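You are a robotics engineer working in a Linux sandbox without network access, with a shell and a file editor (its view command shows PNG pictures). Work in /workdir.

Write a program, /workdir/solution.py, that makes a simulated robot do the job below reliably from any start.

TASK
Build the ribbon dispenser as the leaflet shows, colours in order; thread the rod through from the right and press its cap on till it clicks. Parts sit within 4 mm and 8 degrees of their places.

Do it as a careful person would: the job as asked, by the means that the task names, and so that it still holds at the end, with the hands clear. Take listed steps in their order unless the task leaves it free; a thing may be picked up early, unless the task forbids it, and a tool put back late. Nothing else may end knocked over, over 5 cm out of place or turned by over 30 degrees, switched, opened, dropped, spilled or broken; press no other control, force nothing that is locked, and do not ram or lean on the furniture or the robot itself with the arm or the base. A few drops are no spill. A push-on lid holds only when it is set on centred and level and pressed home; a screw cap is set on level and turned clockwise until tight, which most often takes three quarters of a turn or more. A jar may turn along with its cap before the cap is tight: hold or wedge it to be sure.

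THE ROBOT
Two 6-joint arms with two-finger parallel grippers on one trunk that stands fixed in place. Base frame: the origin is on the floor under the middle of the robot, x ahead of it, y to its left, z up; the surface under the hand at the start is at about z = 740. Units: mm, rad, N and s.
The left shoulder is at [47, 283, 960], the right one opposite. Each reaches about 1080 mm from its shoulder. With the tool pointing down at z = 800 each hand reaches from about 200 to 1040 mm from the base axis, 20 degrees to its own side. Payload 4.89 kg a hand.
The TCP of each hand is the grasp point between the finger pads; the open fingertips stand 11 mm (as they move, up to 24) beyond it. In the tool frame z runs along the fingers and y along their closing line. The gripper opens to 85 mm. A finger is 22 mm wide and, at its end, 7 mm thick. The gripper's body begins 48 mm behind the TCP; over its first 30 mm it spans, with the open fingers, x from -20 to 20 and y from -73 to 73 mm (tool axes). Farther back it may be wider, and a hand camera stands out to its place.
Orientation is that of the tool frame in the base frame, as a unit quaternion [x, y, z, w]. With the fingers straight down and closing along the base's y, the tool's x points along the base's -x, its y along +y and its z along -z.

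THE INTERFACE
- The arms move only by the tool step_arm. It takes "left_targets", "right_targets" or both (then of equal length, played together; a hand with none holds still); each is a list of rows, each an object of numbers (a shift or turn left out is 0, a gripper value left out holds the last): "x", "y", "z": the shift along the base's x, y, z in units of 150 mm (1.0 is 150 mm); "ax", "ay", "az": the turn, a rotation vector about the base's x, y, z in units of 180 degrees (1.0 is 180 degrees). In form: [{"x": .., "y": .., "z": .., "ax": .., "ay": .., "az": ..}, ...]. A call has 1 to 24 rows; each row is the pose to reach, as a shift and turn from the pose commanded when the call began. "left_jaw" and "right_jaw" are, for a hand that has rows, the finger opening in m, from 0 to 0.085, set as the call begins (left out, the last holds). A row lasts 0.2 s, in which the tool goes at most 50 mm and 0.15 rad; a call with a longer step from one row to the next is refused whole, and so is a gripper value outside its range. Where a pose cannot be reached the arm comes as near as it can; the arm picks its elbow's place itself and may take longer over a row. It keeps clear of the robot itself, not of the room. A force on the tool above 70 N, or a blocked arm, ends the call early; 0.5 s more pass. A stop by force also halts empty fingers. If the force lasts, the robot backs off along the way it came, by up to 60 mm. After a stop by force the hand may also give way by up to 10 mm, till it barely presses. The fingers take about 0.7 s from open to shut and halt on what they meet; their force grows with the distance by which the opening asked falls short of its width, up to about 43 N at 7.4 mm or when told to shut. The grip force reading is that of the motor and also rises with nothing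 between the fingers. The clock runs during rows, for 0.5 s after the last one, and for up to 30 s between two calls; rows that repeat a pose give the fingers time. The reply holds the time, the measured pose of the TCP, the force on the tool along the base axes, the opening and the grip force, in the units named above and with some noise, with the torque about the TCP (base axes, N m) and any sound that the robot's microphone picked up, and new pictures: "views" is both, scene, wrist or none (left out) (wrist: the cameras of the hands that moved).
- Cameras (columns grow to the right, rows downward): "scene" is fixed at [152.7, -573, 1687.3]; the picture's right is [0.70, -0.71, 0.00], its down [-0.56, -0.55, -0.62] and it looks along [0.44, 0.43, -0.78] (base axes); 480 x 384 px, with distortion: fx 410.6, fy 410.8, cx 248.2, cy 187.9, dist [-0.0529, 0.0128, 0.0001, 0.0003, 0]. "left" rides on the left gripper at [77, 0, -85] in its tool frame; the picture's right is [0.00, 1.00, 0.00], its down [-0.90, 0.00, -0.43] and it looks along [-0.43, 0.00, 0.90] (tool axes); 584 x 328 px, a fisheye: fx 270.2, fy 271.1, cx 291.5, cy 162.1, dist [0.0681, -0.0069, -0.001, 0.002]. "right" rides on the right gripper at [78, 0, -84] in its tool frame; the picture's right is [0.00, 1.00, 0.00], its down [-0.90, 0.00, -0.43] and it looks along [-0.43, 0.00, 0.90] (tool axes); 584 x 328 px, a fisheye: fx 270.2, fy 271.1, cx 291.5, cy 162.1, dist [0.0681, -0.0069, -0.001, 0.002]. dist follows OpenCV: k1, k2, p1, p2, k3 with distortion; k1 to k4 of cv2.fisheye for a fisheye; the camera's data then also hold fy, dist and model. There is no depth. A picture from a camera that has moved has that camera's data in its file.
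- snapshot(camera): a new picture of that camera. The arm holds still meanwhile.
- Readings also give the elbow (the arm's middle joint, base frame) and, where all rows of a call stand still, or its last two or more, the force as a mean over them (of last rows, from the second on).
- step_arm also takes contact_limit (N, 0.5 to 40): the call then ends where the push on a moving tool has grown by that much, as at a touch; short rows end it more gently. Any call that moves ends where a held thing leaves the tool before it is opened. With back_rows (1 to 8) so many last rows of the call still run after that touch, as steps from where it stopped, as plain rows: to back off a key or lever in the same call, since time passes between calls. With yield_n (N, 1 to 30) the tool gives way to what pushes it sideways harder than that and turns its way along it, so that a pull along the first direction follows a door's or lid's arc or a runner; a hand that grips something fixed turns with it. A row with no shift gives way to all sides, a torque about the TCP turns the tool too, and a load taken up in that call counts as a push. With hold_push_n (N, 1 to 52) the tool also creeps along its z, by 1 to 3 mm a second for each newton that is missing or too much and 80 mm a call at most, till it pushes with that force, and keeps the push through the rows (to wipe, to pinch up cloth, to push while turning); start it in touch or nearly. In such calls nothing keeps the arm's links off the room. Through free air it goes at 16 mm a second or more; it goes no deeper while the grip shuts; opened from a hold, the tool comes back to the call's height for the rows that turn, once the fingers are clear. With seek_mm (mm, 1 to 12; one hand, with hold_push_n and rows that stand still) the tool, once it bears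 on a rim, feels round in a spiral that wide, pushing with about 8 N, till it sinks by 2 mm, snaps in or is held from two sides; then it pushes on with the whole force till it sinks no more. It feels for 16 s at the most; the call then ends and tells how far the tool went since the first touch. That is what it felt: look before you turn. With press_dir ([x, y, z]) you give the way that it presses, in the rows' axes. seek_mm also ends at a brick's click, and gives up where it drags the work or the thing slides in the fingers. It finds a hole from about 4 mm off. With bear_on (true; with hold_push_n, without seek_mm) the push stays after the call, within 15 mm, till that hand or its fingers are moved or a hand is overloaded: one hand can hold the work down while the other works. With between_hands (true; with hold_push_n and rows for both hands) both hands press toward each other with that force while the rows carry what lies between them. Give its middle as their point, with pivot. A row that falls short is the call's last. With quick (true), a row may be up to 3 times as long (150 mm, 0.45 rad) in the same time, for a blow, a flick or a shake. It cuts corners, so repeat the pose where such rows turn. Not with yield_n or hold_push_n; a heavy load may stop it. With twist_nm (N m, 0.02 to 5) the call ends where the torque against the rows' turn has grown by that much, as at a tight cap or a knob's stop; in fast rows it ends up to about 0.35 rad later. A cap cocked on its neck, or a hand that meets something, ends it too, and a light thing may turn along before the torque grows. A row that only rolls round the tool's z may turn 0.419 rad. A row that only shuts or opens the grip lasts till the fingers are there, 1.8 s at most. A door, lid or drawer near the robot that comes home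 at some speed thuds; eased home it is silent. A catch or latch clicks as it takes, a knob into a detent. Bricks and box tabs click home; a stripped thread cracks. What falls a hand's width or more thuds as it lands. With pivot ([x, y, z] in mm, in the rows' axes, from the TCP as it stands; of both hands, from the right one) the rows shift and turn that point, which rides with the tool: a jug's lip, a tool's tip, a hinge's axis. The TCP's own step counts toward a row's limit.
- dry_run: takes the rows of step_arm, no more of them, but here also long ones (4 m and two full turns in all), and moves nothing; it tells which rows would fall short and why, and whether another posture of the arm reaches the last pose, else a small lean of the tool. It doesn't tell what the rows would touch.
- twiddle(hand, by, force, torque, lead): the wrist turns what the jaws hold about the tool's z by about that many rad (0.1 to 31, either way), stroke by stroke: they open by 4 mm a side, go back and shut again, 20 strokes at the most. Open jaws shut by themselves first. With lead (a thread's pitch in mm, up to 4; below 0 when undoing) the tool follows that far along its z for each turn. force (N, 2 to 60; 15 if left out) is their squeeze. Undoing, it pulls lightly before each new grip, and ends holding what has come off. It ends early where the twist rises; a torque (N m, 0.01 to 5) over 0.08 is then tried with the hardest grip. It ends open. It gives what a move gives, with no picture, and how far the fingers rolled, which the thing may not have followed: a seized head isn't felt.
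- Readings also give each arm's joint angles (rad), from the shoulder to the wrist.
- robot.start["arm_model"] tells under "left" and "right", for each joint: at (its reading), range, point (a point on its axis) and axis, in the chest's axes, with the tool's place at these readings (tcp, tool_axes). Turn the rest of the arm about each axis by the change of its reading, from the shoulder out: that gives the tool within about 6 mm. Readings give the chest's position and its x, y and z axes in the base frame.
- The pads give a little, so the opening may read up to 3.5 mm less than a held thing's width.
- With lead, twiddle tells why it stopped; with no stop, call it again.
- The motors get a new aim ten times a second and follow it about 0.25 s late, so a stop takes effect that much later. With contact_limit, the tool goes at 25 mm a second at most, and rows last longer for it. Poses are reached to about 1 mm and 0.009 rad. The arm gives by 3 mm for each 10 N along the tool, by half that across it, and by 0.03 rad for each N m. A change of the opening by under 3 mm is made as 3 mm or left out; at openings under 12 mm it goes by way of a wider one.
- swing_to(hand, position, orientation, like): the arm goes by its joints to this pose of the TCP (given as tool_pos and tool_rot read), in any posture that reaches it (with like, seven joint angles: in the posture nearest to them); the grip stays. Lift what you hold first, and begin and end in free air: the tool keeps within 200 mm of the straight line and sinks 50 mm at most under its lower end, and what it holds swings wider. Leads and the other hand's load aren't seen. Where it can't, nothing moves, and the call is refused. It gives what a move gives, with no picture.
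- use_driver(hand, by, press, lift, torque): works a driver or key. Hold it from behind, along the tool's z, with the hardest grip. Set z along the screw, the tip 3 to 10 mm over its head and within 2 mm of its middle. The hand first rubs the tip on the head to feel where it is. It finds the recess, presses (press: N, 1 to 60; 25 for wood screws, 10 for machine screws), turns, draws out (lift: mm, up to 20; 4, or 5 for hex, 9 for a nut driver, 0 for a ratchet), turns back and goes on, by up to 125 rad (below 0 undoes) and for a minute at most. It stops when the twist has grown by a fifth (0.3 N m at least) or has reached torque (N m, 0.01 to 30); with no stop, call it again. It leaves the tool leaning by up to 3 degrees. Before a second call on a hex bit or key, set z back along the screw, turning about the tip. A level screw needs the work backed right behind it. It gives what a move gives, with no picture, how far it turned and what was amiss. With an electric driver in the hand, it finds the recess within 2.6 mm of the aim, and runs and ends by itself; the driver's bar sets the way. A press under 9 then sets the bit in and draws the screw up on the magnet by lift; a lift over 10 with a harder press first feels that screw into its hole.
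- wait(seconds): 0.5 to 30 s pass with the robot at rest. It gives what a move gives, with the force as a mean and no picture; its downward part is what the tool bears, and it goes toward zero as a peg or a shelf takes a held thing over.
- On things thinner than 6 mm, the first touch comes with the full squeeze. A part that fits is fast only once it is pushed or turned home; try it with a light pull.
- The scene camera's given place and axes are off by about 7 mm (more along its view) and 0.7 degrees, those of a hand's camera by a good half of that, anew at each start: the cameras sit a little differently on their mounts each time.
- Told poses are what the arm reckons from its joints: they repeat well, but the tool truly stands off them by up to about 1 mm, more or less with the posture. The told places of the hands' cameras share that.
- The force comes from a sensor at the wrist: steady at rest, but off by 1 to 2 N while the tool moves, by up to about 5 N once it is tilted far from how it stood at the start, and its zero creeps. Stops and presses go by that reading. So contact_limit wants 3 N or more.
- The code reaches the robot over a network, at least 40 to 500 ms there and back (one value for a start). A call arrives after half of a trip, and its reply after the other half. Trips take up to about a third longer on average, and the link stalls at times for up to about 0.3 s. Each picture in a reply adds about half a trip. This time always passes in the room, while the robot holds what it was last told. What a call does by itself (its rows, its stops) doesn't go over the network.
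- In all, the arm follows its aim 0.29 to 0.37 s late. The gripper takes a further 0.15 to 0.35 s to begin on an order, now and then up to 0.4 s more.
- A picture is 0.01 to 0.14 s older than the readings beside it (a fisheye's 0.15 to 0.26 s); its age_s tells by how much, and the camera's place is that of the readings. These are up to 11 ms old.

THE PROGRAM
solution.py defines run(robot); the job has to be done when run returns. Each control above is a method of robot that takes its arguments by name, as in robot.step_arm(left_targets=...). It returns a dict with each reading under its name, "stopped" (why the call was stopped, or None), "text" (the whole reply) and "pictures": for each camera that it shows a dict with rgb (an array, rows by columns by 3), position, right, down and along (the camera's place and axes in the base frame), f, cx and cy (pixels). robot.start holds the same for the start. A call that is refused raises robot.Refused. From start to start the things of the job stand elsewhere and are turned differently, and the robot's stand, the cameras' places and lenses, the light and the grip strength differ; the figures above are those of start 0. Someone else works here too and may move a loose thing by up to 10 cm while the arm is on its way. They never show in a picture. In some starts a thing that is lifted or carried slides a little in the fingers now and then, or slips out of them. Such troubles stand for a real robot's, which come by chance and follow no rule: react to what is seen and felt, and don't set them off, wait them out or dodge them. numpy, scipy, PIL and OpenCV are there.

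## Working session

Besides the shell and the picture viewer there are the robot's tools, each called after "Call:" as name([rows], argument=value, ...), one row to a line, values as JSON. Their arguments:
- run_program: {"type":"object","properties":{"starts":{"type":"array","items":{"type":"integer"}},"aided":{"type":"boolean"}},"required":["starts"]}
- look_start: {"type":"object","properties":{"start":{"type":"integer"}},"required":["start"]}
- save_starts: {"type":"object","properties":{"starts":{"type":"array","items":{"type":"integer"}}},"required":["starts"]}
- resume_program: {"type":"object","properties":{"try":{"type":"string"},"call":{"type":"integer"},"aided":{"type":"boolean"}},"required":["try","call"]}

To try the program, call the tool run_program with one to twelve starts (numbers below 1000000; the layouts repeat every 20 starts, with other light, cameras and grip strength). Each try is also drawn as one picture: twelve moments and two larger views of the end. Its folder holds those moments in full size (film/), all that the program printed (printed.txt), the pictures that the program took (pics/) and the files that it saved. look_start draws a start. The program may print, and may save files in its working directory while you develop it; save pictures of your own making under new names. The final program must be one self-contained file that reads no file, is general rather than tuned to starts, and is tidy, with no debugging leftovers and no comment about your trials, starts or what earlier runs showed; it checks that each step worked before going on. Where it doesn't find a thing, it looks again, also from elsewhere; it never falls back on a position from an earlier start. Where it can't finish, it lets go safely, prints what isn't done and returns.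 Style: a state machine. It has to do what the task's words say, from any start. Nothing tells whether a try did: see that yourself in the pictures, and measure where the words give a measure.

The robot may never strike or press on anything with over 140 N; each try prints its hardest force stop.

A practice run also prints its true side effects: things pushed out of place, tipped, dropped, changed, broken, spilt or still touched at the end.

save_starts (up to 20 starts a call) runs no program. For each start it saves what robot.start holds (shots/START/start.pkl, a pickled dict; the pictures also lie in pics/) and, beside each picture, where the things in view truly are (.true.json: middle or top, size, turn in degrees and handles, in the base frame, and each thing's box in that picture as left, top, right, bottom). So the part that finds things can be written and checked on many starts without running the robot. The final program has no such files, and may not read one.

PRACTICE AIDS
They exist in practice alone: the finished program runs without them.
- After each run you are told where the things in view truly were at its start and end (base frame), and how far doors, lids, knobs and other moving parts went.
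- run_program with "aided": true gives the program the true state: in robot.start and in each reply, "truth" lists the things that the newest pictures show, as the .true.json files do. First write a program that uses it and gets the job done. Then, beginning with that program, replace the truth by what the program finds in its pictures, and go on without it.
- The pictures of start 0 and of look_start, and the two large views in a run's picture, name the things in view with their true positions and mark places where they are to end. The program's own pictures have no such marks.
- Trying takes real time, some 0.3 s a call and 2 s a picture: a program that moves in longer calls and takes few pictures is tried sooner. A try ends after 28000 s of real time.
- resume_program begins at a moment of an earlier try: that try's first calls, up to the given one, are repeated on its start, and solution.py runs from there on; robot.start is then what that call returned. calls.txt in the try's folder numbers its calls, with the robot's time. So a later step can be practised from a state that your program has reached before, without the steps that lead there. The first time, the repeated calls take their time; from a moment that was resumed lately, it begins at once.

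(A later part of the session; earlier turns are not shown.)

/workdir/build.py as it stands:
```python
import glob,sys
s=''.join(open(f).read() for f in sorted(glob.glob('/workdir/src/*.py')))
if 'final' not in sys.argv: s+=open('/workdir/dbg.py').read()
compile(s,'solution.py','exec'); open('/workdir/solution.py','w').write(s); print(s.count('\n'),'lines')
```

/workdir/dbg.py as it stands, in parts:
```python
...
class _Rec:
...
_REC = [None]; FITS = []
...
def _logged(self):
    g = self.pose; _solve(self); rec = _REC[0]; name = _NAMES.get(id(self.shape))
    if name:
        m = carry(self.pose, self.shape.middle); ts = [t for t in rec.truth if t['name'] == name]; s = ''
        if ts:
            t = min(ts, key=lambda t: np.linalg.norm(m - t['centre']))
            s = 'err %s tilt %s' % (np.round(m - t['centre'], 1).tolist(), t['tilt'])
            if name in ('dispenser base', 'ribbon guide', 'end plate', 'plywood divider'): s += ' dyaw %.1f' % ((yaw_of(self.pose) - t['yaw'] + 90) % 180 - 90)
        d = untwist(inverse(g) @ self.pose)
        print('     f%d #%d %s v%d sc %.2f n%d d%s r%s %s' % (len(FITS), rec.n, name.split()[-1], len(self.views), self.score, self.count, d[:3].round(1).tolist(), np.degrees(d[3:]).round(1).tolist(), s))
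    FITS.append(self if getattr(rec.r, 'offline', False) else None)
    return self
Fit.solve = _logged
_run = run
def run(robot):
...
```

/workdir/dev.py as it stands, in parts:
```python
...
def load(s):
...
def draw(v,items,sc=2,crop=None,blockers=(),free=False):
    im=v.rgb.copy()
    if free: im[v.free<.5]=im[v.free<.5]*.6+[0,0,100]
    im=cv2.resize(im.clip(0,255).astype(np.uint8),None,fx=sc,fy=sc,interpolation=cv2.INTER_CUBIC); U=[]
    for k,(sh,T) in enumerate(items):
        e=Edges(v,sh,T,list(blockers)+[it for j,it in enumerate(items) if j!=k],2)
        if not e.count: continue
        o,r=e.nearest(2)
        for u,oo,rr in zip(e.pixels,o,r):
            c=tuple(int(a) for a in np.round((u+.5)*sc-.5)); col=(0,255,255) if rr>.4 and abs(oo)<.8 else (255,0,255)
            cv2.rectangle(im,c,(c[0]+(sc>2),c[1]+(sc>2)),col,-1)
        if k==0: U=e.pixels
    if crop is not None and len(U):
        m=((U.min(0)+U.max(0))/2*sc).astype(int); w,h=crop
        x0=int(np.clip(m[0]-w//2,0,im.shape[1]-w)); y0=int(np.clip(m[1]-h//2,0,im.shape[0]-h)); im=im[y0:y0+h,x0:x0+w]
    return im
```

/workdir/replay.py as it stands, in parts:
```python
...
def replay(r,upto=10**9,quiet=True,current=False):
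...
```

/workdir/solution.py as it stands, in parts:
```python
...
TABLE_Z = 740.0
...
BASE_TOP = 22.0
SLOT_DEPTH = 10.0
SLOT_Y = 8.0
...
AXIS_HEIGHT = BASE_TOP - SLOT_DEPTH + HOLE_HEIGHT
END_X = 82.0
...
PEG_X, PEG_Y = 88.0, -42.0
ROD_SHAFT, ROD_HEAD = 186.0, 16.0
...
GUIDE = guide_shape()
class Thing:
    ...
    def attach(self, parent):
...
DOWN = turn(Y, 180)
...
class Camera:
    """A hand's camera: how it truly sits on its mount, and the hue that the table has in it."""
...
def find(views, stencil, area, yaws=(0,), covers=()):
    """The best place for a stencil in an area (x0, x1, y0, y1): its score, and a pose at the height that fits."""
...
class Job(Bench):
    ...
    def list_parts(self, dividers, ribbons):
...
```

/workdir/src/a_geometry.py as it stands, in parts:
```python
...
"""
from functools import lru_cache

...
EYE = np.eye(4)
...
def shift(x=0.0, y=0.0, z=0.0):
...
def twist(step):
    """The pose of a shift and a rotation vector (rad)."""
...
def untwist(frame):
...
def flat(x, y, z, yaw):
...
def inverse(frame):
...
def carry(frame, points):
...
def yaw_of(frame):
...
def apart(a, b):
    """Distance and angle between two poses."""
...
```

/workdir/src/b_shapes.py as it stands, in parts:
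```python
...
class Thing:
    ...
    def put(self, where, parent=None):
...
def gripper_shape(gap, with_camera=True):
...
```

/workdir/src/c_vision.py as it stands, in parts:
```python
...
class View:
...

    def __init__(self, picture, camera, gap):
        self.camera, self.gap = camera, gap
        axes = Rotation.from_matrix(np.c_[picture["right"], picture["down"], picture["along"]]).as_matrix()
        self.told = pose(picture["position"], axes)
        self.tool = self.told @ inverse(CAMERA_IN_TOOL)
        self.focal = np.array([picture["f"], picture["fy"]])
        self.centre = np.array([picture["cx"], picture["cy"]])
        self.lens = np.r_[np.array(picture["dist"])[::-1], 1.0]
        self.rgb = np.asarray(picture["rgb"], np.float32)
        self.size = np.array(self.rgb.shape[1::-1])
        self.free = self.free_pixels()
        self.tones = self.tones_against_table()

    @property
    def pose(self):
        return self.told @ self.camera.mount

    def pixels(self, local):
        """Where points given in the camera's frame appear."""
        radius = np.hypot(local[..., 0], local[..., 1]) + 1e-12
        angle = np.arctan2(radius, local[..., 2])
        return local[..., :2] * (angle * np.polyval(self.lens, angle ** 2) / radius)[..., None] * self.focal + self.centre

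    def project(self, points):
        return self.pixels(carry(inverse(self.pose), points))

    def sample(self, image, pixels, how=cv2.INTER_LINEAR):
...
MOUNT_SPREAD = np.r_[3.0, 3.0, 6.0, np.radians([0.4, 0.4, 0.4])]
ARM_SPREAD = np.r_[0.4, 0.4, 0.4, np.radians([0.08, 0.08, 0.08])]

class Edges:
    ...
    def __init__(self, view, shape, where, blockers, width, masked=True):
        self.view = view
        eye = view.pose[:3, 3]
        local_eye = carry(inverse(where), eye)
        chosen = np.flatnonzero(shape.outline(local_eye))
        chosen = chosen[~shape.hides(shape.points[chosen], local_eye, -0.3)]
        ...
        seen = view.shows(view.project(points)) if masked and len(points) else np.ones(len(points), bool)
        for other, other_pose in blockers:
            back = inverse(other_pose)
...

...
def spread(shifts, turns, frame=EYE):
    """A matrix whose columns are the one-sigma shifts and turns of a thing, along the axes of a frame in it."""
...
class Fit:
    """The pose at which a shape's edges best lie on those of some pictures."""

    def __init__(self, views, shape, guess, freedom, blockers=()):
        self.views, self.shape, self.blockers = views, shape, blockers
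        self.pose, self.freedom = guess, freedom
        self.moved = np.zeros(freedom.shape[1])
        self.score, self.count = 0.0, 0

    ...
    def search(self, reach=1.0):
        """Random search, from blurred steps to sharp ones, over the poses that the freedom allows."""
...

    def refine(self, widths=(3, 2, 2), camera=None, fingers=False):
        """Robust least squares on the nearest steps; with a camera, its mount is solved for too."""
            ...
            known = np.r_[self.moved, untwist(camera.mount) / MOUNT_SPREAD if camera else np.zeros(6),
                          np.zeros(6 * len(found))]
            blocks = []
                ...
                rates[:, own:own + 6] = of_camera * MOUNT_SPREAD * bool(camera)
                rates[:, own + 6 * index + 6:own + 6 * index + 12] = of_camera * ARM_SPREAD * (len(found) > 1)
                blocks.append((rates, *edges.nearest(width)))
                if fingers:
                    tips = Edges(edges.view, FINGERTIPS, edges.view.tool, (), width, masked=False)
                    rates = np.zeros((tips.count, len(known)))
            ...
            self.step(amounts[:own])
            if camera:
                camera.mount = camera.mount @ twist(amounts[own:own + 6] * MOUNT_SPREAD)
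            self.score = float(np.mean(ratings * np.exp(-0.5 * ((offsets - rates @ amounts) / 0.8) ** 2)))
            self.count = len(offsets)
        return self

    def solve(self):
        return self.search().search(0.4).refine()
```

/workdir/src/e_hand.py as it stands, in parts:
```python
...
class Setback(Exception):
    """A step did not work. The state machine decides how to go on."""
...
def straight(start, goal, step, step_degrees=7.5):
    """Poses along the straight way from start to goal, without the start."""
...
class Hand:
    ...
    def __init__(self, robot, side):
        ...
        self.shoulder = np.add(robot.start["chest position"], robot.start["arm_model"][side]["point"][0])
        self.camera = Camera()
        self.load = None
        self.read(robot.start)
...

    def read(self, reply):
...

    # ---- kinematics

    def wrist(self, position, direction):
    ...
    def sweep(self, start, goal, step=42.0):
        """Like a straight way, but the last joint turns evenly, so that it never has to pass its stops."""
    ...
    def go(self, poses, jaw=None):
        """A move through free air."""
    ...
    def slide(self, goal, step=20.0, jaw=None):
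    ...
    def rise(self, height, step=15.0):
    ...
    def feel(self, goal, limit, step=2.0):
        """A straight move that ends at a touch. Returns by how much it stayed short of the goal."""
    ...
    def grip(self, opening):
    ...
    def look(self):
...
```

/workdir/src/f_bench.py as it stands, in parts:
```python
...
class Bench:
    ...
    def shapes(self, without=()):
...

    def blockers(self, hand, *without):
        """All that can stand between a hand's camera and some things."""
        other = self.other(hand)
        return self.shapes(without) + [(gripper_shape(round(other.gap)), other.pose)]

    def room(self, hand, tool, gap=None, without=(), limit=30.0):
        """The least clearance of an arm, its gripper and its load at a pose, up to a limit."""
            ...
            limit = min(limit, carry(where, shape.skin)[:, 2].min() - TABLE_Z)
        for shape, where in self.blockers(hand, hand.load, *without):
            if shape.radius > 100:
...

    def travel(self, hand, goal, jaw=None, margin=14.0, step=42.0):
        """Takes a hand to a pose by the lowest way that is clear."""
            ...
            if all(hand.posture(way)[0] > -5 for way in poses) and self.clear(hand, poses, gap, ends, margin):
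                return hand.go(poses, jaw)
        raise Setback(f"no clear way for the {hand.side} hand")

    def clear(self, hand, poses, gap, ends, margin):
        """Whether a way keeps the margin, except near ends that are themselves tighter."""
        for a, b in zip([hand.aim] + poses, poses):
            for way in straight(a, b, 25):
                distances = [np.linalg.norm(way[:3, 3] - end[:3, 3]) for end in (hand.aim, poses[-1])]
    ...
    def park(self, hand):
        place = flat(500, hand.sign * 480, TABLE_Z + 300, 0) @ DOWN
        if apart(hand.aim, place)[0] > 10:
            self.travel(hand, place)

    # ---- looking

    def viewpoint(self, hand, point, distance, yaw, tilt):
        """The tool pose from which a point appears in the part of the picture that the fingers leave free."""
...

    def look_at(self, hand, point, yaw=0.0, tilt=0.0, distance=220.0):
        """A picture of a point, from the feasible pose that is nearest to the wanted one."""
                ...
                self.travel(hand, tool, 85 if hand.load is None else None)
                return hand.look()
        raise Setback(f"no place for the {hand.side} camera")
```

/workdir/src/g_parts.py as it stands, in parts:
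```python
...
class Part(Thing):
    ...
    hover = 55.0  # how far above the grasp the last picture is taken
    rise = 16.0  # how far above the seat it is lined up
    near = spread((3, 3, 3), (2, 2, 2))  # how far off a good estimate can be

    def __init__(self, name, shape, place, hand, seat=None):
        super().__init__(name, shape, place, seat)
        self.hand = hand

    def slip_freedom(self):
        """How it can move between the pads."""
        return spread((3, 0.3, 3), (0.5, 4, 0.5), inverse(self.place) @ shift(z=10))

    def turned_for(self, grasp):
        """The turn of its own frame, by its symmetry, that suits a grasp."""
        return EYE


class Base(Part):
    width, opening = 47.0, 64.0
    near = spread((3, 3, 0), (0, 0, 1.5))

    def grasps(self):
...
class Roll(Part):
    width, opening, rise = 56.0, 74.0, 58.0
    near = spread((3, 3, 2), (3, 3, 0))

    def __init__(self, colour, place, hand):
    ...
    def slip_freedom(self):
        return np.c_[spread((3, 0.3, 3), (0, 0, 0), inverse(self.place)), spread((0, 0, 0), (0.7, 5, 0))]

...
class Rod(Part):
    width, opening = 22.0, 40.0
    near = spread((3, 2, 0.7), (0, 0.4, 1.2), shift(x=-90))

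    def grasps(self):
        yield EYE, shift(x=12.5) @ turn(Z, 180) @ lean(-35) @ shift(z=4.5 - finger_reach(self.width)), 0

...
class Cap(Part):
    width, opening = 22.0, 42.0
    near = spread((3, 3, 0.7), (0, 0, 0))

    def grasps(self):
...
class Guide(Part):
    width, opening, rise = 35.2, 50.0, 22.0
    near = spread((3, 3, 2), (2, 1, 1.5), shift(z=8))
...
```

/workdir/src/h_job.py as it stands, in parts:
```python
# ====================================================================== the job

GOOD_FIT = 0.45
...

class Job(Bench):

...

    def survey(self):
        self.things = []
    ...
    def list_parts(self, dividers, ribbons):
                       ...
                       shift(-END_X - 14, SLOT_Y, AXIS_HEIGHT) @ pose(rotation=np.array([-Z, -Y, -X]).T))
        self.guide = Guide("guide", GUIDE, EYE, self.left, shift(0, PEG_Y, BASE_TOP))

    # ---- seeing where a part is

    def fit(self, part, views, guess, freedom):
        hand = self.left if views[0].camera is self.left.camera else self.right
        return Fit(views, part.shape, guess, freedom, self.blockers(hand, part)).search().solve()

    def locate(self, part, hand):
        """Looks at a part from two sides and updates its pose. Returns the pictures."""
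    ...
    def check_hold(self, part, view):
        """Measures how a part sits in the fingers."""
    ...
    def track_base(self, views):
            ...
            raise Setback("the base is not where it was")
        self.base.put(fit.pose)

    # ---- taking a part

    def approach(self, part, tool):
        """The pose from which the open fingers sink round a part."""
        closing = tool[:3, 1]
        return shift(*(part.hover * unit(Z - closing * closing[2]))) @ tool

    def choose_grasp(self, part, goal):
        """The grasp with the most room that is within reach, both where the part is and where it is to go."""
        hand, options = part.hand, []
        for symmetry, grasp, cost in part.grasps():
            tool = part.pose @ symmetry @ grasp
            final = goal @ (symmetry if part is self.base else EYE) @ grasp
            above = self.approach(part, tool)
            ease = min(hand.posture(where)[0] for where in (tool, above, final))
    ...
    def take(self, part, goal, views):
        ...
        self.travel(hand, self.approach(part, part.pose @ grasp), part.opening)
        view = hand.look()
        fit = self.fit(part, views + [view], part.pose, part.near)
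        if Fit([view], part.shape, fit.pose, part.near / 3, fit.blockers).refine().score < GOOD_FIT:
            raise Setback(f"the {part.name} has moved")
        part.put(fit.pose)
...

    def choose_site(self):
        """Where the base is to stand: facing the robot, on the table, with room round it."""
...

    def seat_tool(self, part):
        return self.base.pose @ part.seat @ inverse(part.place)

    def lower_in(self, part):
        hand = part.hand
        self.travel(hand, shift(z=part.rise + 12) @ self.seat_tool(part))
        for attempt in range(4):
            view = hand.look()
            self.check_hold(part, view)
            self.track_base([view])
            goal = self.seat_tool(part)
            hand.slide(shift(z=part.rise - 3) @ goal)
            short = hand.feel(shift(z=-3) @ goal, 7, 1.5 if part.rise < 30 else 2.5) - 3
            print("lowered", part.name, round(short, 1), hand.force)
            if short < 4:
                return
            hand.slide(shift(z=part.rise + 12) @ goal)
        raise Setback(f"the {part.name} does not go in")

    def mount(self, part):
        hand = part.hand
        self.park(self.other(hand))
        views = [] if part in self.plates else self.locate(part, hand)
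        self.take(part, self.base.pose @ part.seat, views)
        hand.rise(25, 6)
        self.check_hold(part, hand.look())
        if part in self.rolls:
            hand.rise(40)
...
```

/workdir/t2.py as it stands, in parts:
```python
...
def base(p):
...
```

```bash
cd /workdir && python - <<'E'
import re
def sub(f,a,b,n=1):
    s=open(f).read(); assert s.count(a)>=1,(f,a); s=s.replace(a,b) if n==0 else s.replace(a,b,n); open(f,'w').write(s)
sub('src/a_geometry.py','from functools import lru_cache','from copy import copy\nfrom functools import lru_cache')
f='src/c_vision.py'
sub(f,'''    def __init__(self, picture, camera, gap):
        self.camera, self.gap = camera, gap
''','''    def __init__(self, picture, camera, gap):
        self.camera, self.gap = camera, gap
        self.slack = EYE  # how far the arm stood off its told pose, as far as a fit has shown it
        self.blockers = []  # what stood in the way only while this picture was taken
''')
sub(f,'return self.told @ self.camera.mount','return self.told @ self.camera.mount @ self.slack')
sub(f,'ARM_SPREAD = np.r_[0.4, 0.4, 0.4,','ARM_SPREAD = np.r_[0.5, 0.5, 0.5,')
sub(f,'for other, other_pose in blockers:','for other, other_pose in blockers + view.blockers * masked:')
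sub(f,'''    def __init__(self, views, shape, guess, freedom, blockers=()):
        self.views, self.shape, self.blockers = views, shape, blockers
        self.pose, self.freedom = guess, freedom
        self.moved = np.zeros(freedom.shape[1])
''','''    def __init__(self, views, shape, guess, freedom, blockers=(), play=1.0):
        self.views, self.shape, self.blockers = [copy(view) for view in views], shape, list(blockers)
        self.pose, self.freedom = guess, freedom
        self.moved = np.zeros(freedom.shape[1])
        self.play = ARM_SPREAD * play * (len(views) > 1)
        self.slacks = {view: np.zeros(6) for view in self.views}
''')
sub(f,'''                          np.zeros(6 * len(found))]''','''                          np.ravel([self.slacks[edges.view] for edges in found])]''')
sub(f,'of_camera * ARM_SPREAD * (len(found) > 1)','of_camera * self.play')
sub(f,'edges.view.tool, (), width, masked=False)','edges.view.tool, [], width, masked=False)')
sub(f,'''            if camera:
                camera.mount = camera.mount @ twist(amounts[own:own + 6] * MOUNT_SPREAD)
''','''            if camera:
                camera.mount = camera.mount @ twist(amounts[own:own + 6] * MOUNT_SPREAD)
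            else:
                for edges, more in zip(found, amounts[own + 6:].reshape(-1, 6)):
                    self.slacks[edges.view] += more
                    edges.view.slack = edges.view.slack @ twist(more * self.play)
''')
sub(f,'def refine(self, widths=(3, 2, 2),','def refine(self, widths=(4, 3, 2, 2),')
f='src/f_bench.py'
sub(f,'''    def blockers(self, hand, *without):
        """All that can stand between a hand's camera and some things."""
        other = self.other(hand)
        return self.shapes(without) + [(gripper_shape(round(other.gap)), other.pose)]

''','')
sub(f,'for shape, where in self.blockers(hand, hand.load, *without):','for shape, where in self.shapes([hand.load, *without]) + [self.other(hand).gripper]:')
sub(f,'''    def viewpoint(self''','''    def look(self, hand):
        view = hand.look()
        view.blockers = [self.other(hand).gripper]
        return view

    def viewpoint(self''')
sub(f,'                return hand.look()','                return self.look(hand)')
sub('src/e_hand.py','''    # ---- kinematics
''','''    @property
    def gripper(self):
        return gripper_shape(round(self.gap)), self.pose

    # ---- kinematics
''')
f='src/h_job.py'
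sub(f,'''    def fit(self, part, views, guess, freedom):
        hand = self.left if views[0].camera is self.left.camera else self.right
        return Fit(views, part.shape, guess, freedom, self.blockers(hand, part)).search().solve()
''','''    def fit(self, part, views, guess, freedom, play=1.0):
        return Fit(views, part.shape, guess, freedom, self.shapes([part]), play).solve()
''')
sub('src/c_vision.py','return self.search().search(0.4).refine()','return self.search().search().search(0.4).refine()')
sub(f,'''        self.base.put(fit.pose)

''','''        self.base.put(fit.pose)
        return fit.views

    def watch(self, part):
        """Both cameras measure a held part against the base. Returns the tool pose that seats it."""
        hand, yaw = part.hand, yaw_of(self.base.pose) + 90 + part.watch_yaw
        point = (part.middle + carry(self.base.pose @ part.seat, part.shape.middle)) / 2
        side_view = self.look_at(self.other(hand), point, yaw, part.watch_tilt, 200)
        views = self.track_base([self.look(hand), side_view])
        fit = self.fit(part, views, part.pose, part.slip_freedom(), 0.2)
        if fit.score < 0.35:
            raise Setback(f"the {part.name} is not seen in the fingers")
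        part.place = inverse(views[0].tool) @ fit.pose
        return self.seat_tool(part)

''')
sub(f,'''        self.travel(hand, shift(z=part.rise + 12) @ self.seat_tool(part))
        for attempt in range(4):
            view = hand.look()
            self.check_hold(part, view)
            self.track_base([view])
            goal = self.seat_tool(part)
            hand.slide(shift(z=part.rise - 3) @ goal)
            short = hand.feel(shift(z=-3) @ goal, 7, 1.5 if part.rise < 30 else 2.5) - 3
            print("lowered", part.name, round(short, 1), hand.force)
            if short < 4:
                return
            hand.slide(shift(z=part.rise + 12) @ goal)
''','''        self.travel(hand, shift(z=part.show) @ self.seat_tool(part))
        for attempt in range(3):
            goal = self.watch(part)
            hand.slide(shift(z=part.show) @ goal)
            hand.slide(shift(z=part.rise - 3) @ goal, 8)
            print("off", untwist(inverse(self.base.pose @ part.seat) @ part.pose).round(3))
            short = hand.feel(shift(z=-3) @ goal, 7, 1.5 if part.rise < 30 else 2.5) - 3
            print("lowered", part.name, round(short, 1), hand.force, hand.reply[hand.side + "_wrist_torque"])
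            if short < 4:
                return
            hand.slide(shift(z=part.show) @ goal)
''')
sub(f,'''        self.check_hold(part, hand.look())
        if part in self.rolls:''','''        hand.look()
        if part in self.rolls:''')
sub(f,'''        view = hand.look()
        self.track_base([view])
        fit = self.fit(part, [view], part.pose, part.near)
''','''        views = self.track_base([self.look(hand), self.look(self.other(hand))])
        fit = self.fit(part, views, part.pose, spread((2, 2, 2), (3, 3, 2)), 0.2)
''')
sub(f,'''        view = hand.look()
        fit = self.fit(part, views + [view]''','''        view = self.look(hand)
        fit = self.fit(part, views + [view]''')
sub(f,'''        self.park(self.other(hand))
        views = [] if''','''        if part not in self.plates:
            self.park(self.other(hand))
        views = [] if''')
f='src/g_parts.py'
sub(f,'''    near = spread((3, 3, 3), (2, 2, 2))''','''    show = 70.0  # how far above the seat both cameras measure it
    watch_yaw, watch_tilt = 90.0, -30.0  # from where the other hand looks on
    near = spread((3, 3, 3), (2, 2, 2))''')
sub(f,'spread((3, 0.3, 3), (0.5, 4, 0.5), inverse','spread((2.5, 0.7, 2.5), (0.5, 4, 0.5), inverse')
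sub(f,'''    width, opening, rise = 56.0, 74.0, 58.0
''','''    width, opening, rise = 56.0, 74.0, 58.0
    watch_yaw, watch_tilt = -10.0, -25.0
''')
sub(f,'spread((3, 0.3, 3), (0, 0, 0), inverse','spread((3, 0.7, 3), (0, 0, 0), inverse')
sub('dev.py','list(blockers)+[it','list(blockers)+[it')
E
python build.py
```

```text
1485 lines
```

Call:
run_program(starts=[8], aided=true)

```text
start 8: the program ran to its end; ended at 234 s after 90 calls; force stops 0; side effects: dispenser wall2 is still touched; picture: runs/008_start8/film.png
truly, at the start (base frame, mm): dispenser base middle [622.0, 7.0, 758.0], turned -90.0 degrees; end plate middle [594.0, 418.0, 776.0], turned -85.0 degrees; end plate middle [599.0, 358.0, 776.0], turned -85.0 degrees; plywood divider middle [673.0, 426.0, 773.0], turned -85.0 degrees; plywood divider middle [678.0, 372.0, 773.0], turned -85.0 degrees; plywood divider middle [683.0, 318.0, 773.0], turned -85.0 degrees; plywood divider middle [688.0, 265.0, 773.0], turned -85.0 degrees; taped ribbon roll middle [584.0, -399.0, 759.0], turned 84.0 degrees; taped ribbon roll middle [599.0, -200.0, 766.0], turned 49.0 degrees; taped ribbon roll middle [472.0, -36.0, 752.0], turned 8.0 degrees; taped ribbon roll middle [589.0, -301.0, 766.0], turned -102.0 degrees; taped ribbon roll middle [412.0, -219.0, 752.0], turned -80.0 degrees; headed rod middle [513.0, -241.0, 768.0], turned -106.0 degrees; ribbon guide middle [486.0, 147.0, 761.0], turned -99.0 degrees; rod cap middle [583.0, 314.0, 764.0], turned -10.0 degrees; ribbon board middle [613.0, -260.0, 755.0], turned -102.0 degrees
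truly, at the end (base frame, mm): dispenser base middle [622.0, 7.0, 758.0], turned -90.0 degrees; end plate middle [629.0, 89.0, 784.0], turned -90.0 degrees; end plate middle [630.0, -75.0, 784.0], turned -90.0 degrees; plywood divider middle [673.0, 426.0, 773.0], turned -85.0 degrees; plywood divider middle [678.0, 372.0, 773.0], turned -85.0 degrees; plywood divider middle [683.0, 318.0, 798.0], turned -85.0 degrees; plywood divider middle [630.0, 55.0, 781.0], turned -90.0 degrees; taped ribbon roll middle [584.0, -399.0, 759.0], turned 84.0 degrees; taped ribbon roll middle [599.0, -200.0, 766.0], turned 49.0 degrees; taped ribbon roll middle [472.0, -36.0, 752.0], turned 8.0 degrees; taped ribbon roll middle [589.0, -301.0, 766.0], turned -102.0 degrees; taped ribbon roll middle [412.0, -219.0, 752.0], turned -80.0 degrees; headed rod middle [513.0, -241.0, 768.0], turned -106.0 degrees; ribbon guide middle [486.0, 147.0, 761.0], turned -99.0 degrees; rod cap middle [583.0, 314.0, 764.0], turned -10.0 degrees; divider board middle [596.0, 337.0, 747.0], turned -85.0 degrees
24 d[0.2, 0.4, 0.0] r[0.0, 0.0, -0.0] err [0.1, -0.4, 0.0] tilt 0 dyaw 0.3
     f13 #47 plate v2 sc 0.78 n205 d[1.3, -0.5, -0.3] r[-0.2, -1.0, -0.6] err [0.1, -1.1, -0.5] tilt 0 dyaw -0.2
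check end plate 0.78 [ 1.34 -0.5  -0.26 -0.   -0.02 -0.01]
     f14 #49 plate v1 sc 0.83 n85 d[0.5, -0.6, 0.0] r[0.1, -0.6, -0.2] err [-0.5, 0.0, -1.1] tilt 0 dyaw -0.2
     f15 #58 base v2 sc 0.74 n521 d[0.2, -0.8, 0.0] r[0.0, 0.0, -0.4] err [-0.7, -0.6, 0.0] tilt 0 dyaw -0.1
     f16 #58 plate v2 sc 0.87 n131 d[0.1, 0.8, 0.9] r[0.5, 0.1, 0.6] err [-0.6, -0.6, 0.6] tilt 1 dyaw 0.9
off [ 2.7300e-01  1.1700e-01  1.2902e+01  2.0000e-03 -2.0000e-03  0.0000e+00]
lowered end plate 0.4 [-0.6  0.4  0.8] [-0.03, -0.07, 0.03]
     f17 #65 base v2 sc 0.71 n461 d[0.0, -0.1, 0.0] r[0.0, 0.0, -0.1] err [-0.8, -0.6, 0.0] tilt 0 dyaw -0.2
     f18 #65 plate v2 sc 0.77 n204 d[-0.8, -0.3, -0.1] r[-0.0, 0.6, 0.1] err [0.1, -0.1, -0.4] tilt 0 dyaw -0.1
check end plate 0.77 [-0.79 -0.29 -0.1  -0.    0.01  0.  ]
     f19 #67 divider v1 sc 0.92 n41 d[0.2, 0.2, 0.0] r[-0.0, -0.6, 0.2] err [-0.9, -0.6, 0.1] tilt 0 dyaw -0.3
     f20 #76 base v2 sc 0.69 n511 d[-0.1, 0.4, 0.0] r[0.0, 0.0, 0.1] err [-0.4, -0.5, 0.0] tilt 0 dyaw -0.1
     f21 #76 divider v2 sc 0.84 n98 d[0.6, 0.6, -0.0] r[-0.0, 0.1, 0.1] err [-0.3, -0.2, 0.3] tilt 0 dyaw -0.2
off [-4.6100e-01  2.7500e-01  1.3277e+01  4.0000e-03  3.0000e-03 -2.0000e-03]
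lowered divider 0.4 [-0.4  0.   0.7] [-0.02, -0.04, 0.0]
     f22 #83 base v2 sc 0.68 n480 d[-0.1, -0.2, 0.0] r[0.0, 0.0, 0.1] err [-0.6, -0.4, 0.0] tilt 0 dyaw -0.0
     f23 #83 divider v2 sc 0.76 n123 d[-0.3, -0.3, 0.6] r[-0.8, 0.1, -0.9] err [-0.5, -0.2, 0.8] tilt 0 dyaw -0.9
check divider 0.76 [-0.31 -0.32  0.56 -0.01  0.   -0.02]
     f24 #85 divider v1 sc 0.92 n41 d[0.3, 0.5, 0.0] r[-0.1, -0.7, -0.6] err [-0.5, 0.1, 0.1] tilt 0 dyaw -0.3
Traceback (most recent call last):
  File "solution.py", line 1482, in run
    try: _run(rec)
         ~~~~^^^^^
  File "solution.py", line 1436, in run
    job.mount(part)
    ~~~~~~~~~^^^^^^
  File "solution.py", line 1378, in mount
    self.lower_in(part)
    ~~~~~~~~~~~~~^^^^^^
  File "solution.py", line 1355, in lower_in
    self.travel(hand, shift(z=part.show) @ self.seat_tool(part))
    ~~~~~~~~~~~^^^^^^^^^^^^^^^^^^^^^^^^^^^^^^^^^^^^^^^^^^^^^^^^^
  File "solution.py", line 940, in travel
    raise Setback(f"no clear way for the {hand.side} hand")
<run_path>.Setback: no clear way for the left hand

END calls 90 real 216 cpu 34 clock 233.7
```

```bash
cd /workdir && python - <<'E'
def sub(f,a,b,n=1):
    s=open(f).read(); assert s.count(a)>=1,(f,a); s=s.replace(a,b) if n==0 else s.replace(a,b,n); open(f,'w').write(s)
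f='src/f_bench.py'
sub(f,'''                return hand.go(poses, jaw)
        raise Setback(f"no clear way for the {hand.side} hand")
''','''                return hand.go(poses, jaw)
        other = self.other(hand)
        if other.load or apart(other.aim, other.home)[0] < 10 or goal is hand.home:
            raise Setback(f"no clear way for the {hand.side} hand")
        self.park(other)
        self.travel(hand, goal, jaw, margin, step)
''')
sub(f,'''        place = flat(500, hand.sign * 480, TABLE_Z + 300, 0) @ DOWN
        if apart(hand.aim, place)[0] > 10:
            self.travel(hand, place)
''','''        if apart(hand.aim, hand.home)[0] >= 10:
            self.travel(hand, hand.home)
''')
sub('src/e_hand.py','''        self.camera = Camera()
''','''        self.home = shift(500, self.sign * 480, TABLE_Z + 300) @ DOWN
        self.camera = Camera()
''')
sub('src/a_geometry.py','from functools','from enum import Enum\nfrom functools')
s=open('src/h_job.py').read()
a=s.index('    # ---- seeing where a part is'); head=s[:a]
head=head.replace('# ====================================================================== the job','# ====================================================================== the workshop: seeing, taking and planning').replace('class Job(Bench):','class Workshop(Bench):').replace('def survey(self):','def map_table(self):')
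def meth(n):
    i=s.index('    def %s('%n); j=s.find('\n\n',i); return s[i:j]+'\n\n'
open('src/h_workshop.py','w').write(head+'    # ---- seeing where a part is\n\n'+''.join(meth(n) for n in ('fit','locate','track_base','watch'))+'    # ---- planning\n\n'+''.join(meth(n) for n in ('approach','choose_grasp','choose_site','seat_tool'))+'\n')
import os; os.remove('src/h_job.py')
sub('src/h_workshop.py','''        self.guide = Guide("guide", GUIDE, EYE, self.left, shift(0, PEG_Y, BASE_TOP))
''','''        self.guide = Guide("guide", GUIDE, EYE, self.left, shift(0, PEG_Y, BASE_TOP))
        self.parts = [self.base, *self.plates, *self.rolls, self.rod, self.cap, self.guide]
''')
sub('src/h_workshop.py','''        point = (part.middle + carry(self.base.pose @ part.seat, part.shape.middle)) / 2
''','''        point = (carry(part.pose, part.nose) + carry(self.base.pose @ part.seat, part.nose) * 0 + carry(self.base.pose, part.mouth)) / 2
''')
sub('src/h_workshop.py',' + carry(self.base.pose @ part.seat, part.nose) * 0','')
sub('src/h_workshop.py','''        part.place = inverse(views[0].tool) @ fit.pose
        return self.seat_tool(part)
''','''        part.place = inverse(views[0].tool) @ fit.pose
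''')
sub('src/h_workshop.py',' Returns the tool pose that seats it.','')
sub('src/h_workshop.py','''    def seat_tool(self, part):
        return self.base.pose @ part.seat @ inverse(part.place)
''','''    def seat_tool(self, part, out=0.0):
        """The tool pose at which a held part stands so far out of its seat."""
        return self.base.pose @ shift(*(out * part.way_out)) @ part.seat @ inverse(part.place)
''')
f='src/g_parts.py'
sub(f,'''    rise = 16.0  # how far above the seat it is lined up
    show = 70.0  # how far above the seat both cameras measure it
''','''    way_out = Z  # from its seat, in the frame of the base
    depth = SLOT_DEPTH  # how far from its seat it first can touch
    show = 70.0  # how far from its seat both cameras measure it
''')
sub(f,'''        self.hand = hand

''','''        self.hand = hand
        self.done = False
        self.setbacks = 0

    @property
    def nose(self):
        """The point of it that goes in first."""
        return self.shape.middle

    @property
    def mouth(self):
        """Where on the base it goes in."""
        return carry(self.seat, self.nose)

''')
sub(f,'''    def turned_for(self, grasp):
        """The turn of its own frame, by its symmetry, that suits a grasp."""
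        return EYE


''','\n')
sub(f,'''    width, opening, rise = 56.0, 74.0, 58.0
''','''    width, opening, depth = 56.0, 74.0, 54.0
''')
sub(f,'''    width, opening = 22.0, 40.0
''','''    width, opening = 22.0, 40.0
    way_out, depth, show = X, ROD_SHAFT, ROD_SHAFT + 14
    watch_yaw, watch_tilt = -10.0, -20.0
    nose, mouth = np.array([30 - ROD_SHAFT, 0, 0]), np.array([END_X - 20, SLOT_Y, AXIS_HEIGHT])
''')
sub(f,'''    width, opening = 22.0, 42.0
''','''    width, opening = 22.0, 42.0
    way_out, depth, show = -X, 14.0, 30.0
''')
sub(f,'width, opening, rise = 35.2, 50.0, 22.0','width, opening, depth, show = 35.2, 50.0, 14.0, 30.0')
open('src/i_job.py','w').write('''# ====================================================================== the state machine

State = Enum("State", "SURVEY NEXT LOCATE TAKE MOVE_BASE CARRY LINE_UP LOWER THREAD PRESS RELEASE VERIFY "
                      "INSPECT RECOVER GIVE_UP DONE")


class Job(Workshop):
    """Each state is the method of that name, and returns the state that follows."""

    def __init__(self, robot):
        super().__init__(robot)
        self.refusal = robot.Refused
        self.parts, self.part, self.views = [], None, []
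        self.trouble = None

    def work(self, state=State.SURVEY):
        while state is not State.DONE:
            try:
                state = getattr(self, state.name.lower())()
            except (Setback, self.refusal) as trouble:
                print(f"{state.name}: {trouble}")
                self.trouble, state = trouble, State.RECOVER

    def survey(self):
        self.map_table()
        return State.NEXT

    def next(self):
        self.part = next((part for part in self.parts if not part.done), None)
        return State.LOCATE if self.part else State.INSPECT

    def locate(self):
        part = self.part
        self.views = [] if part in self.plates else self.find_part(part, part.hand)
        if part is self.base:
            self.site = self.choose_site()
            if max(apart(self.site, part.pose)) < 1:
                part.done = True
                return State.NEXT
        return State.TAKE

    def take(self):
        part, hand = self.part, self.part.hand
        symmetry, grasp = self.choose_grasp(part, self.site if part is self.base else self.base.pose @ part.seat)
        part.put(part.pose @ symmetry)
        self.travel(hand, self.approach(part, part.pose @ grasp), part.opening)
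        view = self.look(hand)
        fit = self.fit(part, self.views + [view], part.pose, part.near)
        if Fit([view], part.shape, fit.pose, part.near / 3, fit.blockers).refine().score < GOOD_FIT:
            raise Setback(f"the {part.name} has moved")
        part.put(fit.pose)
        tool = part.pose @ grasp
        hand.slide(self.approach(part, tool))
        if hand.feel(tool, 6, 4) > 4:
            hand.slide(self.approach(part, tool))
            raise Setback(f"the fingers met something at the {part.name}")
        hand.grip(0)
        part.parent, part.place, hand.load = hand, inverse(grasp), part
        self.check_grip(part)
        return State.MOVE_BASE if part is self.base else State.CARRY

    def check_grip(self, part):
        if abs(part.hand.gap + 2 - part.width) > (1.9 if part.width < 5 else 4.5):
            raise Setback(f"the {part.name} is not in the fingers {part.hand.gap}")

    def let_go(self, part, parent, opening):
        part.attach(parent)
        part.hand.load = None
        part.hand.grip(opening)

    def move_base(self):
        base, hand = self.base, self.base.hand
        start, goal = hand.aim, self.site @ inverse(base.place)
        for height in (6, 22, 40, 60, 85):
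            poses = hand.sweep(shift(z=height) @ start, shift(z=height) @ goal, 20)
            if all(self.room(hand, way, limit=6) > 4.5 for way in poses):
                break
        hand.rise(height, 5)
        hand.go([way for a, b in zip([hand.aim] + poses, poses) for way in straight(a, b, 12, 4.5)])
        hand.feel(shift(z=-3) @ goal, 9, 2.5)
        self.let_go(base, None, base.opening)
        hand.rise(40)
        base.put(self.site)
        return State.LOCATE

    def carry(self):
        part, hand = self.part, self.part.hand
        hand.rise(25, 6)
        self.check_grip(part)
        self.travel(hand, self.seat_tool(part, part.show))
        self.check_grip(part)
        return State.LINE_UP

    def line_up(self):
        part, hand = self.part, self.part.hand
        self.watch(part)
        hand.slide(self.seat_tool(part, part.show))
        hand.slide(self.seat_tool(part, part.depth + 3), 8)
        return {self.rod: State.THREAD, self.cap: State.PRESS}.get(part, State.LOWER)

    def lower(self):
        part, hand = self.part, self.part.hand
        short = hand.feel(self.seat_tool(part, -3), 7, 1.5 if part.depth < 30 else 2.5) - 3
        print("lowered", part.name, round(short, 1), hand.force, hand.reply[hand.side + "_wrist_torque"])
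        if short > 4:
            hand.slide(self.seat_tool(part, part.show))
            raise Setback(f"the {part.name} does not go in")
        return State.RELEASE

    def thread(self):
        part, hand = self.part, self.part.hand
        for out in range(170, -1, -17):
            short = hand.feel(self.seat_tool(part, out), 8, 2)
            print("rod", out, round(short, 1), hand.force, hand.reply[hand.side + "_wrist_torque"])
            if short > 3:
                self.look(hand), self.look(self.other(hand))
                raise Setback("the rod does not go in")
        part.done = True
        return State.NEXT

    def press(self):
        part, hand = self.part, self.part.hand
        for limit in (5, 15, 30):
            short = hand.feel(self.seat_tool(part, -8), limit, 1) - 8
            print("cap", round(short, 1), hand.reply["text"])
        hand.look()
        self.let_go(part, self.base, 40)
        hand.rise(60)
        self.let_go(self.rod, self.base, 40)
        self.right.rise(60)
        part.done = True
        return State.NEXT

    def release(self):
        part = self.part
        self.let_go(part, self.base, part.width + 12)
        part.place = part.seat
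        part.hand.rise(60)
        return State.VERIFY

    def verify(self):
        part = self.part
        views = self.track_base([self.look(part.hand), self.look(self.other(part.hand))])
        self.fit(part, views, part.pose, spread((2, 2, 2), (3, 3, 2)), 0.2)
        part.done = True
        return State.NEXT

    def inspect(self):
        self.park(self.left)
        self.park(self.right)
        return State.DONE

    def recover(self):
        part = self.part
        if part is None or part.setbacks >= 2:
            return State.GIVE_UP
        part.setbacks += 1
        if part is self.rod and part.hand.load:
            return State.GIVE_UP
        return State.LINE_UP if part.hand.load else State.LOCATE

    def give_up(self):
        print("Not done:", ", ".join(part.name for part in self.parts if not part.done))
        return State.DONE


def run(robot):
    Job(robot).work()
''')
sub('src/h_workshop.py','def locate(self','def find_part(self')
sub('src/h_workshop.py','''        side_view = self.look_at(self.other(hand), point, yaw, part.watch_tilt, 200)
''','''        other = self.other(hand)
        side_view = self.look(other) if other.load else self.look_at(other, point, yaw, part.watch_tilt, 200)
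''')
s=open('dbg.py').read()
s=s[:s.index('_run = run')]+'''import io as _io, base64 as _b64, zlib as _zlib
_SHAPES = {k: v for k, v in globals().items() if isinstance(v, Shape) or k == 'EYE'}
class _P(_pickle.Pickler):
    def persistent_id(s, o):
        if isinstance(o, _Rec): return 'robot'
        if isinstance(o, type) and o is _REC[0].Refused: return 'refused'
        if isinstance(o, type) and globals().get(o.__name__) is o and o.__module__ == Job.__module__: return 'g:' + o.__name__
        if isinstance(o, View) or isinstance(o, Exception) or isinstance(o, dict) and 'pictures' in o: return 'none'
        if isinstance(o, State): return 's:' + o.name
        return next(('g:' + k for k, v in _SHAPES.items() if v is o), None)
class _U(_pickle.Unpickler):
    def persistent_load(s, k):
        return _REC[0] if k == 'robot' else _REC[0].Refused if k == 'refused' else None if k == 'none' else State[k[2:]] if k[0] == 's' else globals()[k[2:]]
CKPT = {}; JOB = [None]
def _wrap(state):
    name = state.name.lower(); inner = getattr(Job, name)
    def outer(self):
        JOB[0] = self; rec = _REC[0]
        if name not in ('next',): print('#%d %s %s' % (rec.n, state.name, self.part.name if self.part else ''))
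        if name != 'survey':
            b = _io.BytesIO(); _P(b).dump((state, self)); CKPT.setdefault(rec.n, _zlib.compress(b.getvalue()))
        return inner(self)
    setattr(Job, name, outer)
for _s in State:
    if _s is not State.DONE: _wrap(_s)
RESUME = None
def run(robot):
    rec = _REC[0] = _Rec(robot); t0 = _time.time(); c0 = _time.process_time()
    try:
        if RESUME:
            state, job = _U(_io.BytesIO(_zlib.decompress(_b64.b64decode(RESUME)))).load(); job.views = []
            for h in (job.left, job.right): h.read(robot.start)
            job.work(state)
        else: Job(rec).work()
    except Exception: print(_tb.format_exc()[-900:])
    print('END calls', rec.n, 'real %.0f cpu %.0f' % (_time.time() - t0, _time.process_time() - c0), 'clock', [e['clock'] for _, _, e in rec.log if 'clock' in e][-1])
    if not getattr(robot, 'offline', False): _pickle.dump(rec.log, open('log.pkl', 'wb')); _pickle.dump(CKPT, open('ckpt.pkl', 'wb'))
    if not getattr(robot, 'offline', False): print('.' * 3000)
'''
open('dbg.py','w').write(s.replace("    if not getattr(robot, 'offline', False): print('.' * 3000)\n",""))
open('build.py','w').write('''import glob,sys,pickle,base64
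s=''.join(open(f).read() for f in sorted(glob.glob('/workdir/src/*.py')))
if 'final' not in sys.argv: s+=open('/workdir/dbg.py').read()
if 'resume' in sys.argv:
    c=pickle.load(open(glob.glob('/workdir/runs/%s*'%sys.argv[2])[0]+'/ckpt.pkl','rb'))
    s=s.replace('RESUME = None','RESUME = %r'%base64.b64encode(c[int(sys.argv[3])]))
compile(s,'solution.py','exec'); open('/workdir/solution.py','w').write(s); print(s.count('\\n'),'lines')
''')
E
python build.py; ls -la runs/008_start8; python -c "
from replay import *
ns=replay('008',quiet=False,current=True,upto=48)
print(ns['CKPT'].keys(), [len(v) for v in ns['CKPT'].values()])" | tail -22
```

```text
1559 lines
total 1584
drwxr-xr-x  4 agent agent    4096 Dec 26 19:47 .
drwxr-xr-x 16 agent agent    4096 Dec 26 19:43 ..
-rw-r--r--  1 agent agent    1757 Jan  1  1970 calls.txt
drwxr-xr-x  2 agent agent    4096 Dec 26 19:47 film
-rw-r--r--  1 agent agent 1525933 Jan  1  1970 film.png
drwxr-xr-x  2 agent agent    4096 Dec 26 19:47 pics
-rw-r--r--  1 agent agent    3974 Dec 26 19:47 printed.txt
-rw-r--r--  1 agent agent   68291 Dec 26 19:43 solution.pyTraceback (most recent call last):
  File "<string>", line 3, in <module>
    ns=replay('008',quiet=False,current=True,upto=48)
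  File "/workdir/replay.py", line 29, in replay
    ns['log']=readlog(r)
              ~~~~~~~^^^
  File "/workdir/replay.py", line 6, in readlog
    log=pickle.load(open(rundir(r)+'/log.pkl','rb'))
                    ~~~~^^^^^^^^^^^^^^^^^^^^^^^^^^^
FileNotFoundError: [Errno 2] No such file or directory: '/workdir/runs/008_start8/log.pkl'
```

```bash
cd /workdir && sed -i "s/if not getattr(robot, 'offline', False):/if getattr(robot, 'offline', False) is not True:/; s/self if getattr(rec.r, 'offline', False) else None/self if getattr(rec.r, 'offline', False) is True else None/" dbg.py && python build.py && python - <<'E'
ns={'__name__':'sol'}; exec(compile(open('/workdir/solution.py').read(),'sol','exec'),ns)
import pickle
class R:
    offline=True
    class Refused(Exception): pass
    start=pickle.load(open('shots/8/start.pkl','rb'))
rec=ns['_REC'][0]=ns['_Rec'](R())
j=ns['Job'](rec); j.list_parts(ns['Thing']('a',ns['BOARD'],ns['EYE']),ns['Thing']('a',ns['BOARD'],ns['EYE']))
import io
b=io.BytesIO(); ns['_P'](b).dump((ns['State'].NEXT,j)); print(len(b.getvalue()))
s,j2=ns['_U'](io.BytesIO(b.getvalue())).load(); print(s,j2.base.shape is ns['BASE'], j2.left.robot)
E
```

```text
1559 lines
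6075
State.NEXT True <sol._Rec object at 0x7fb942194d70>
```

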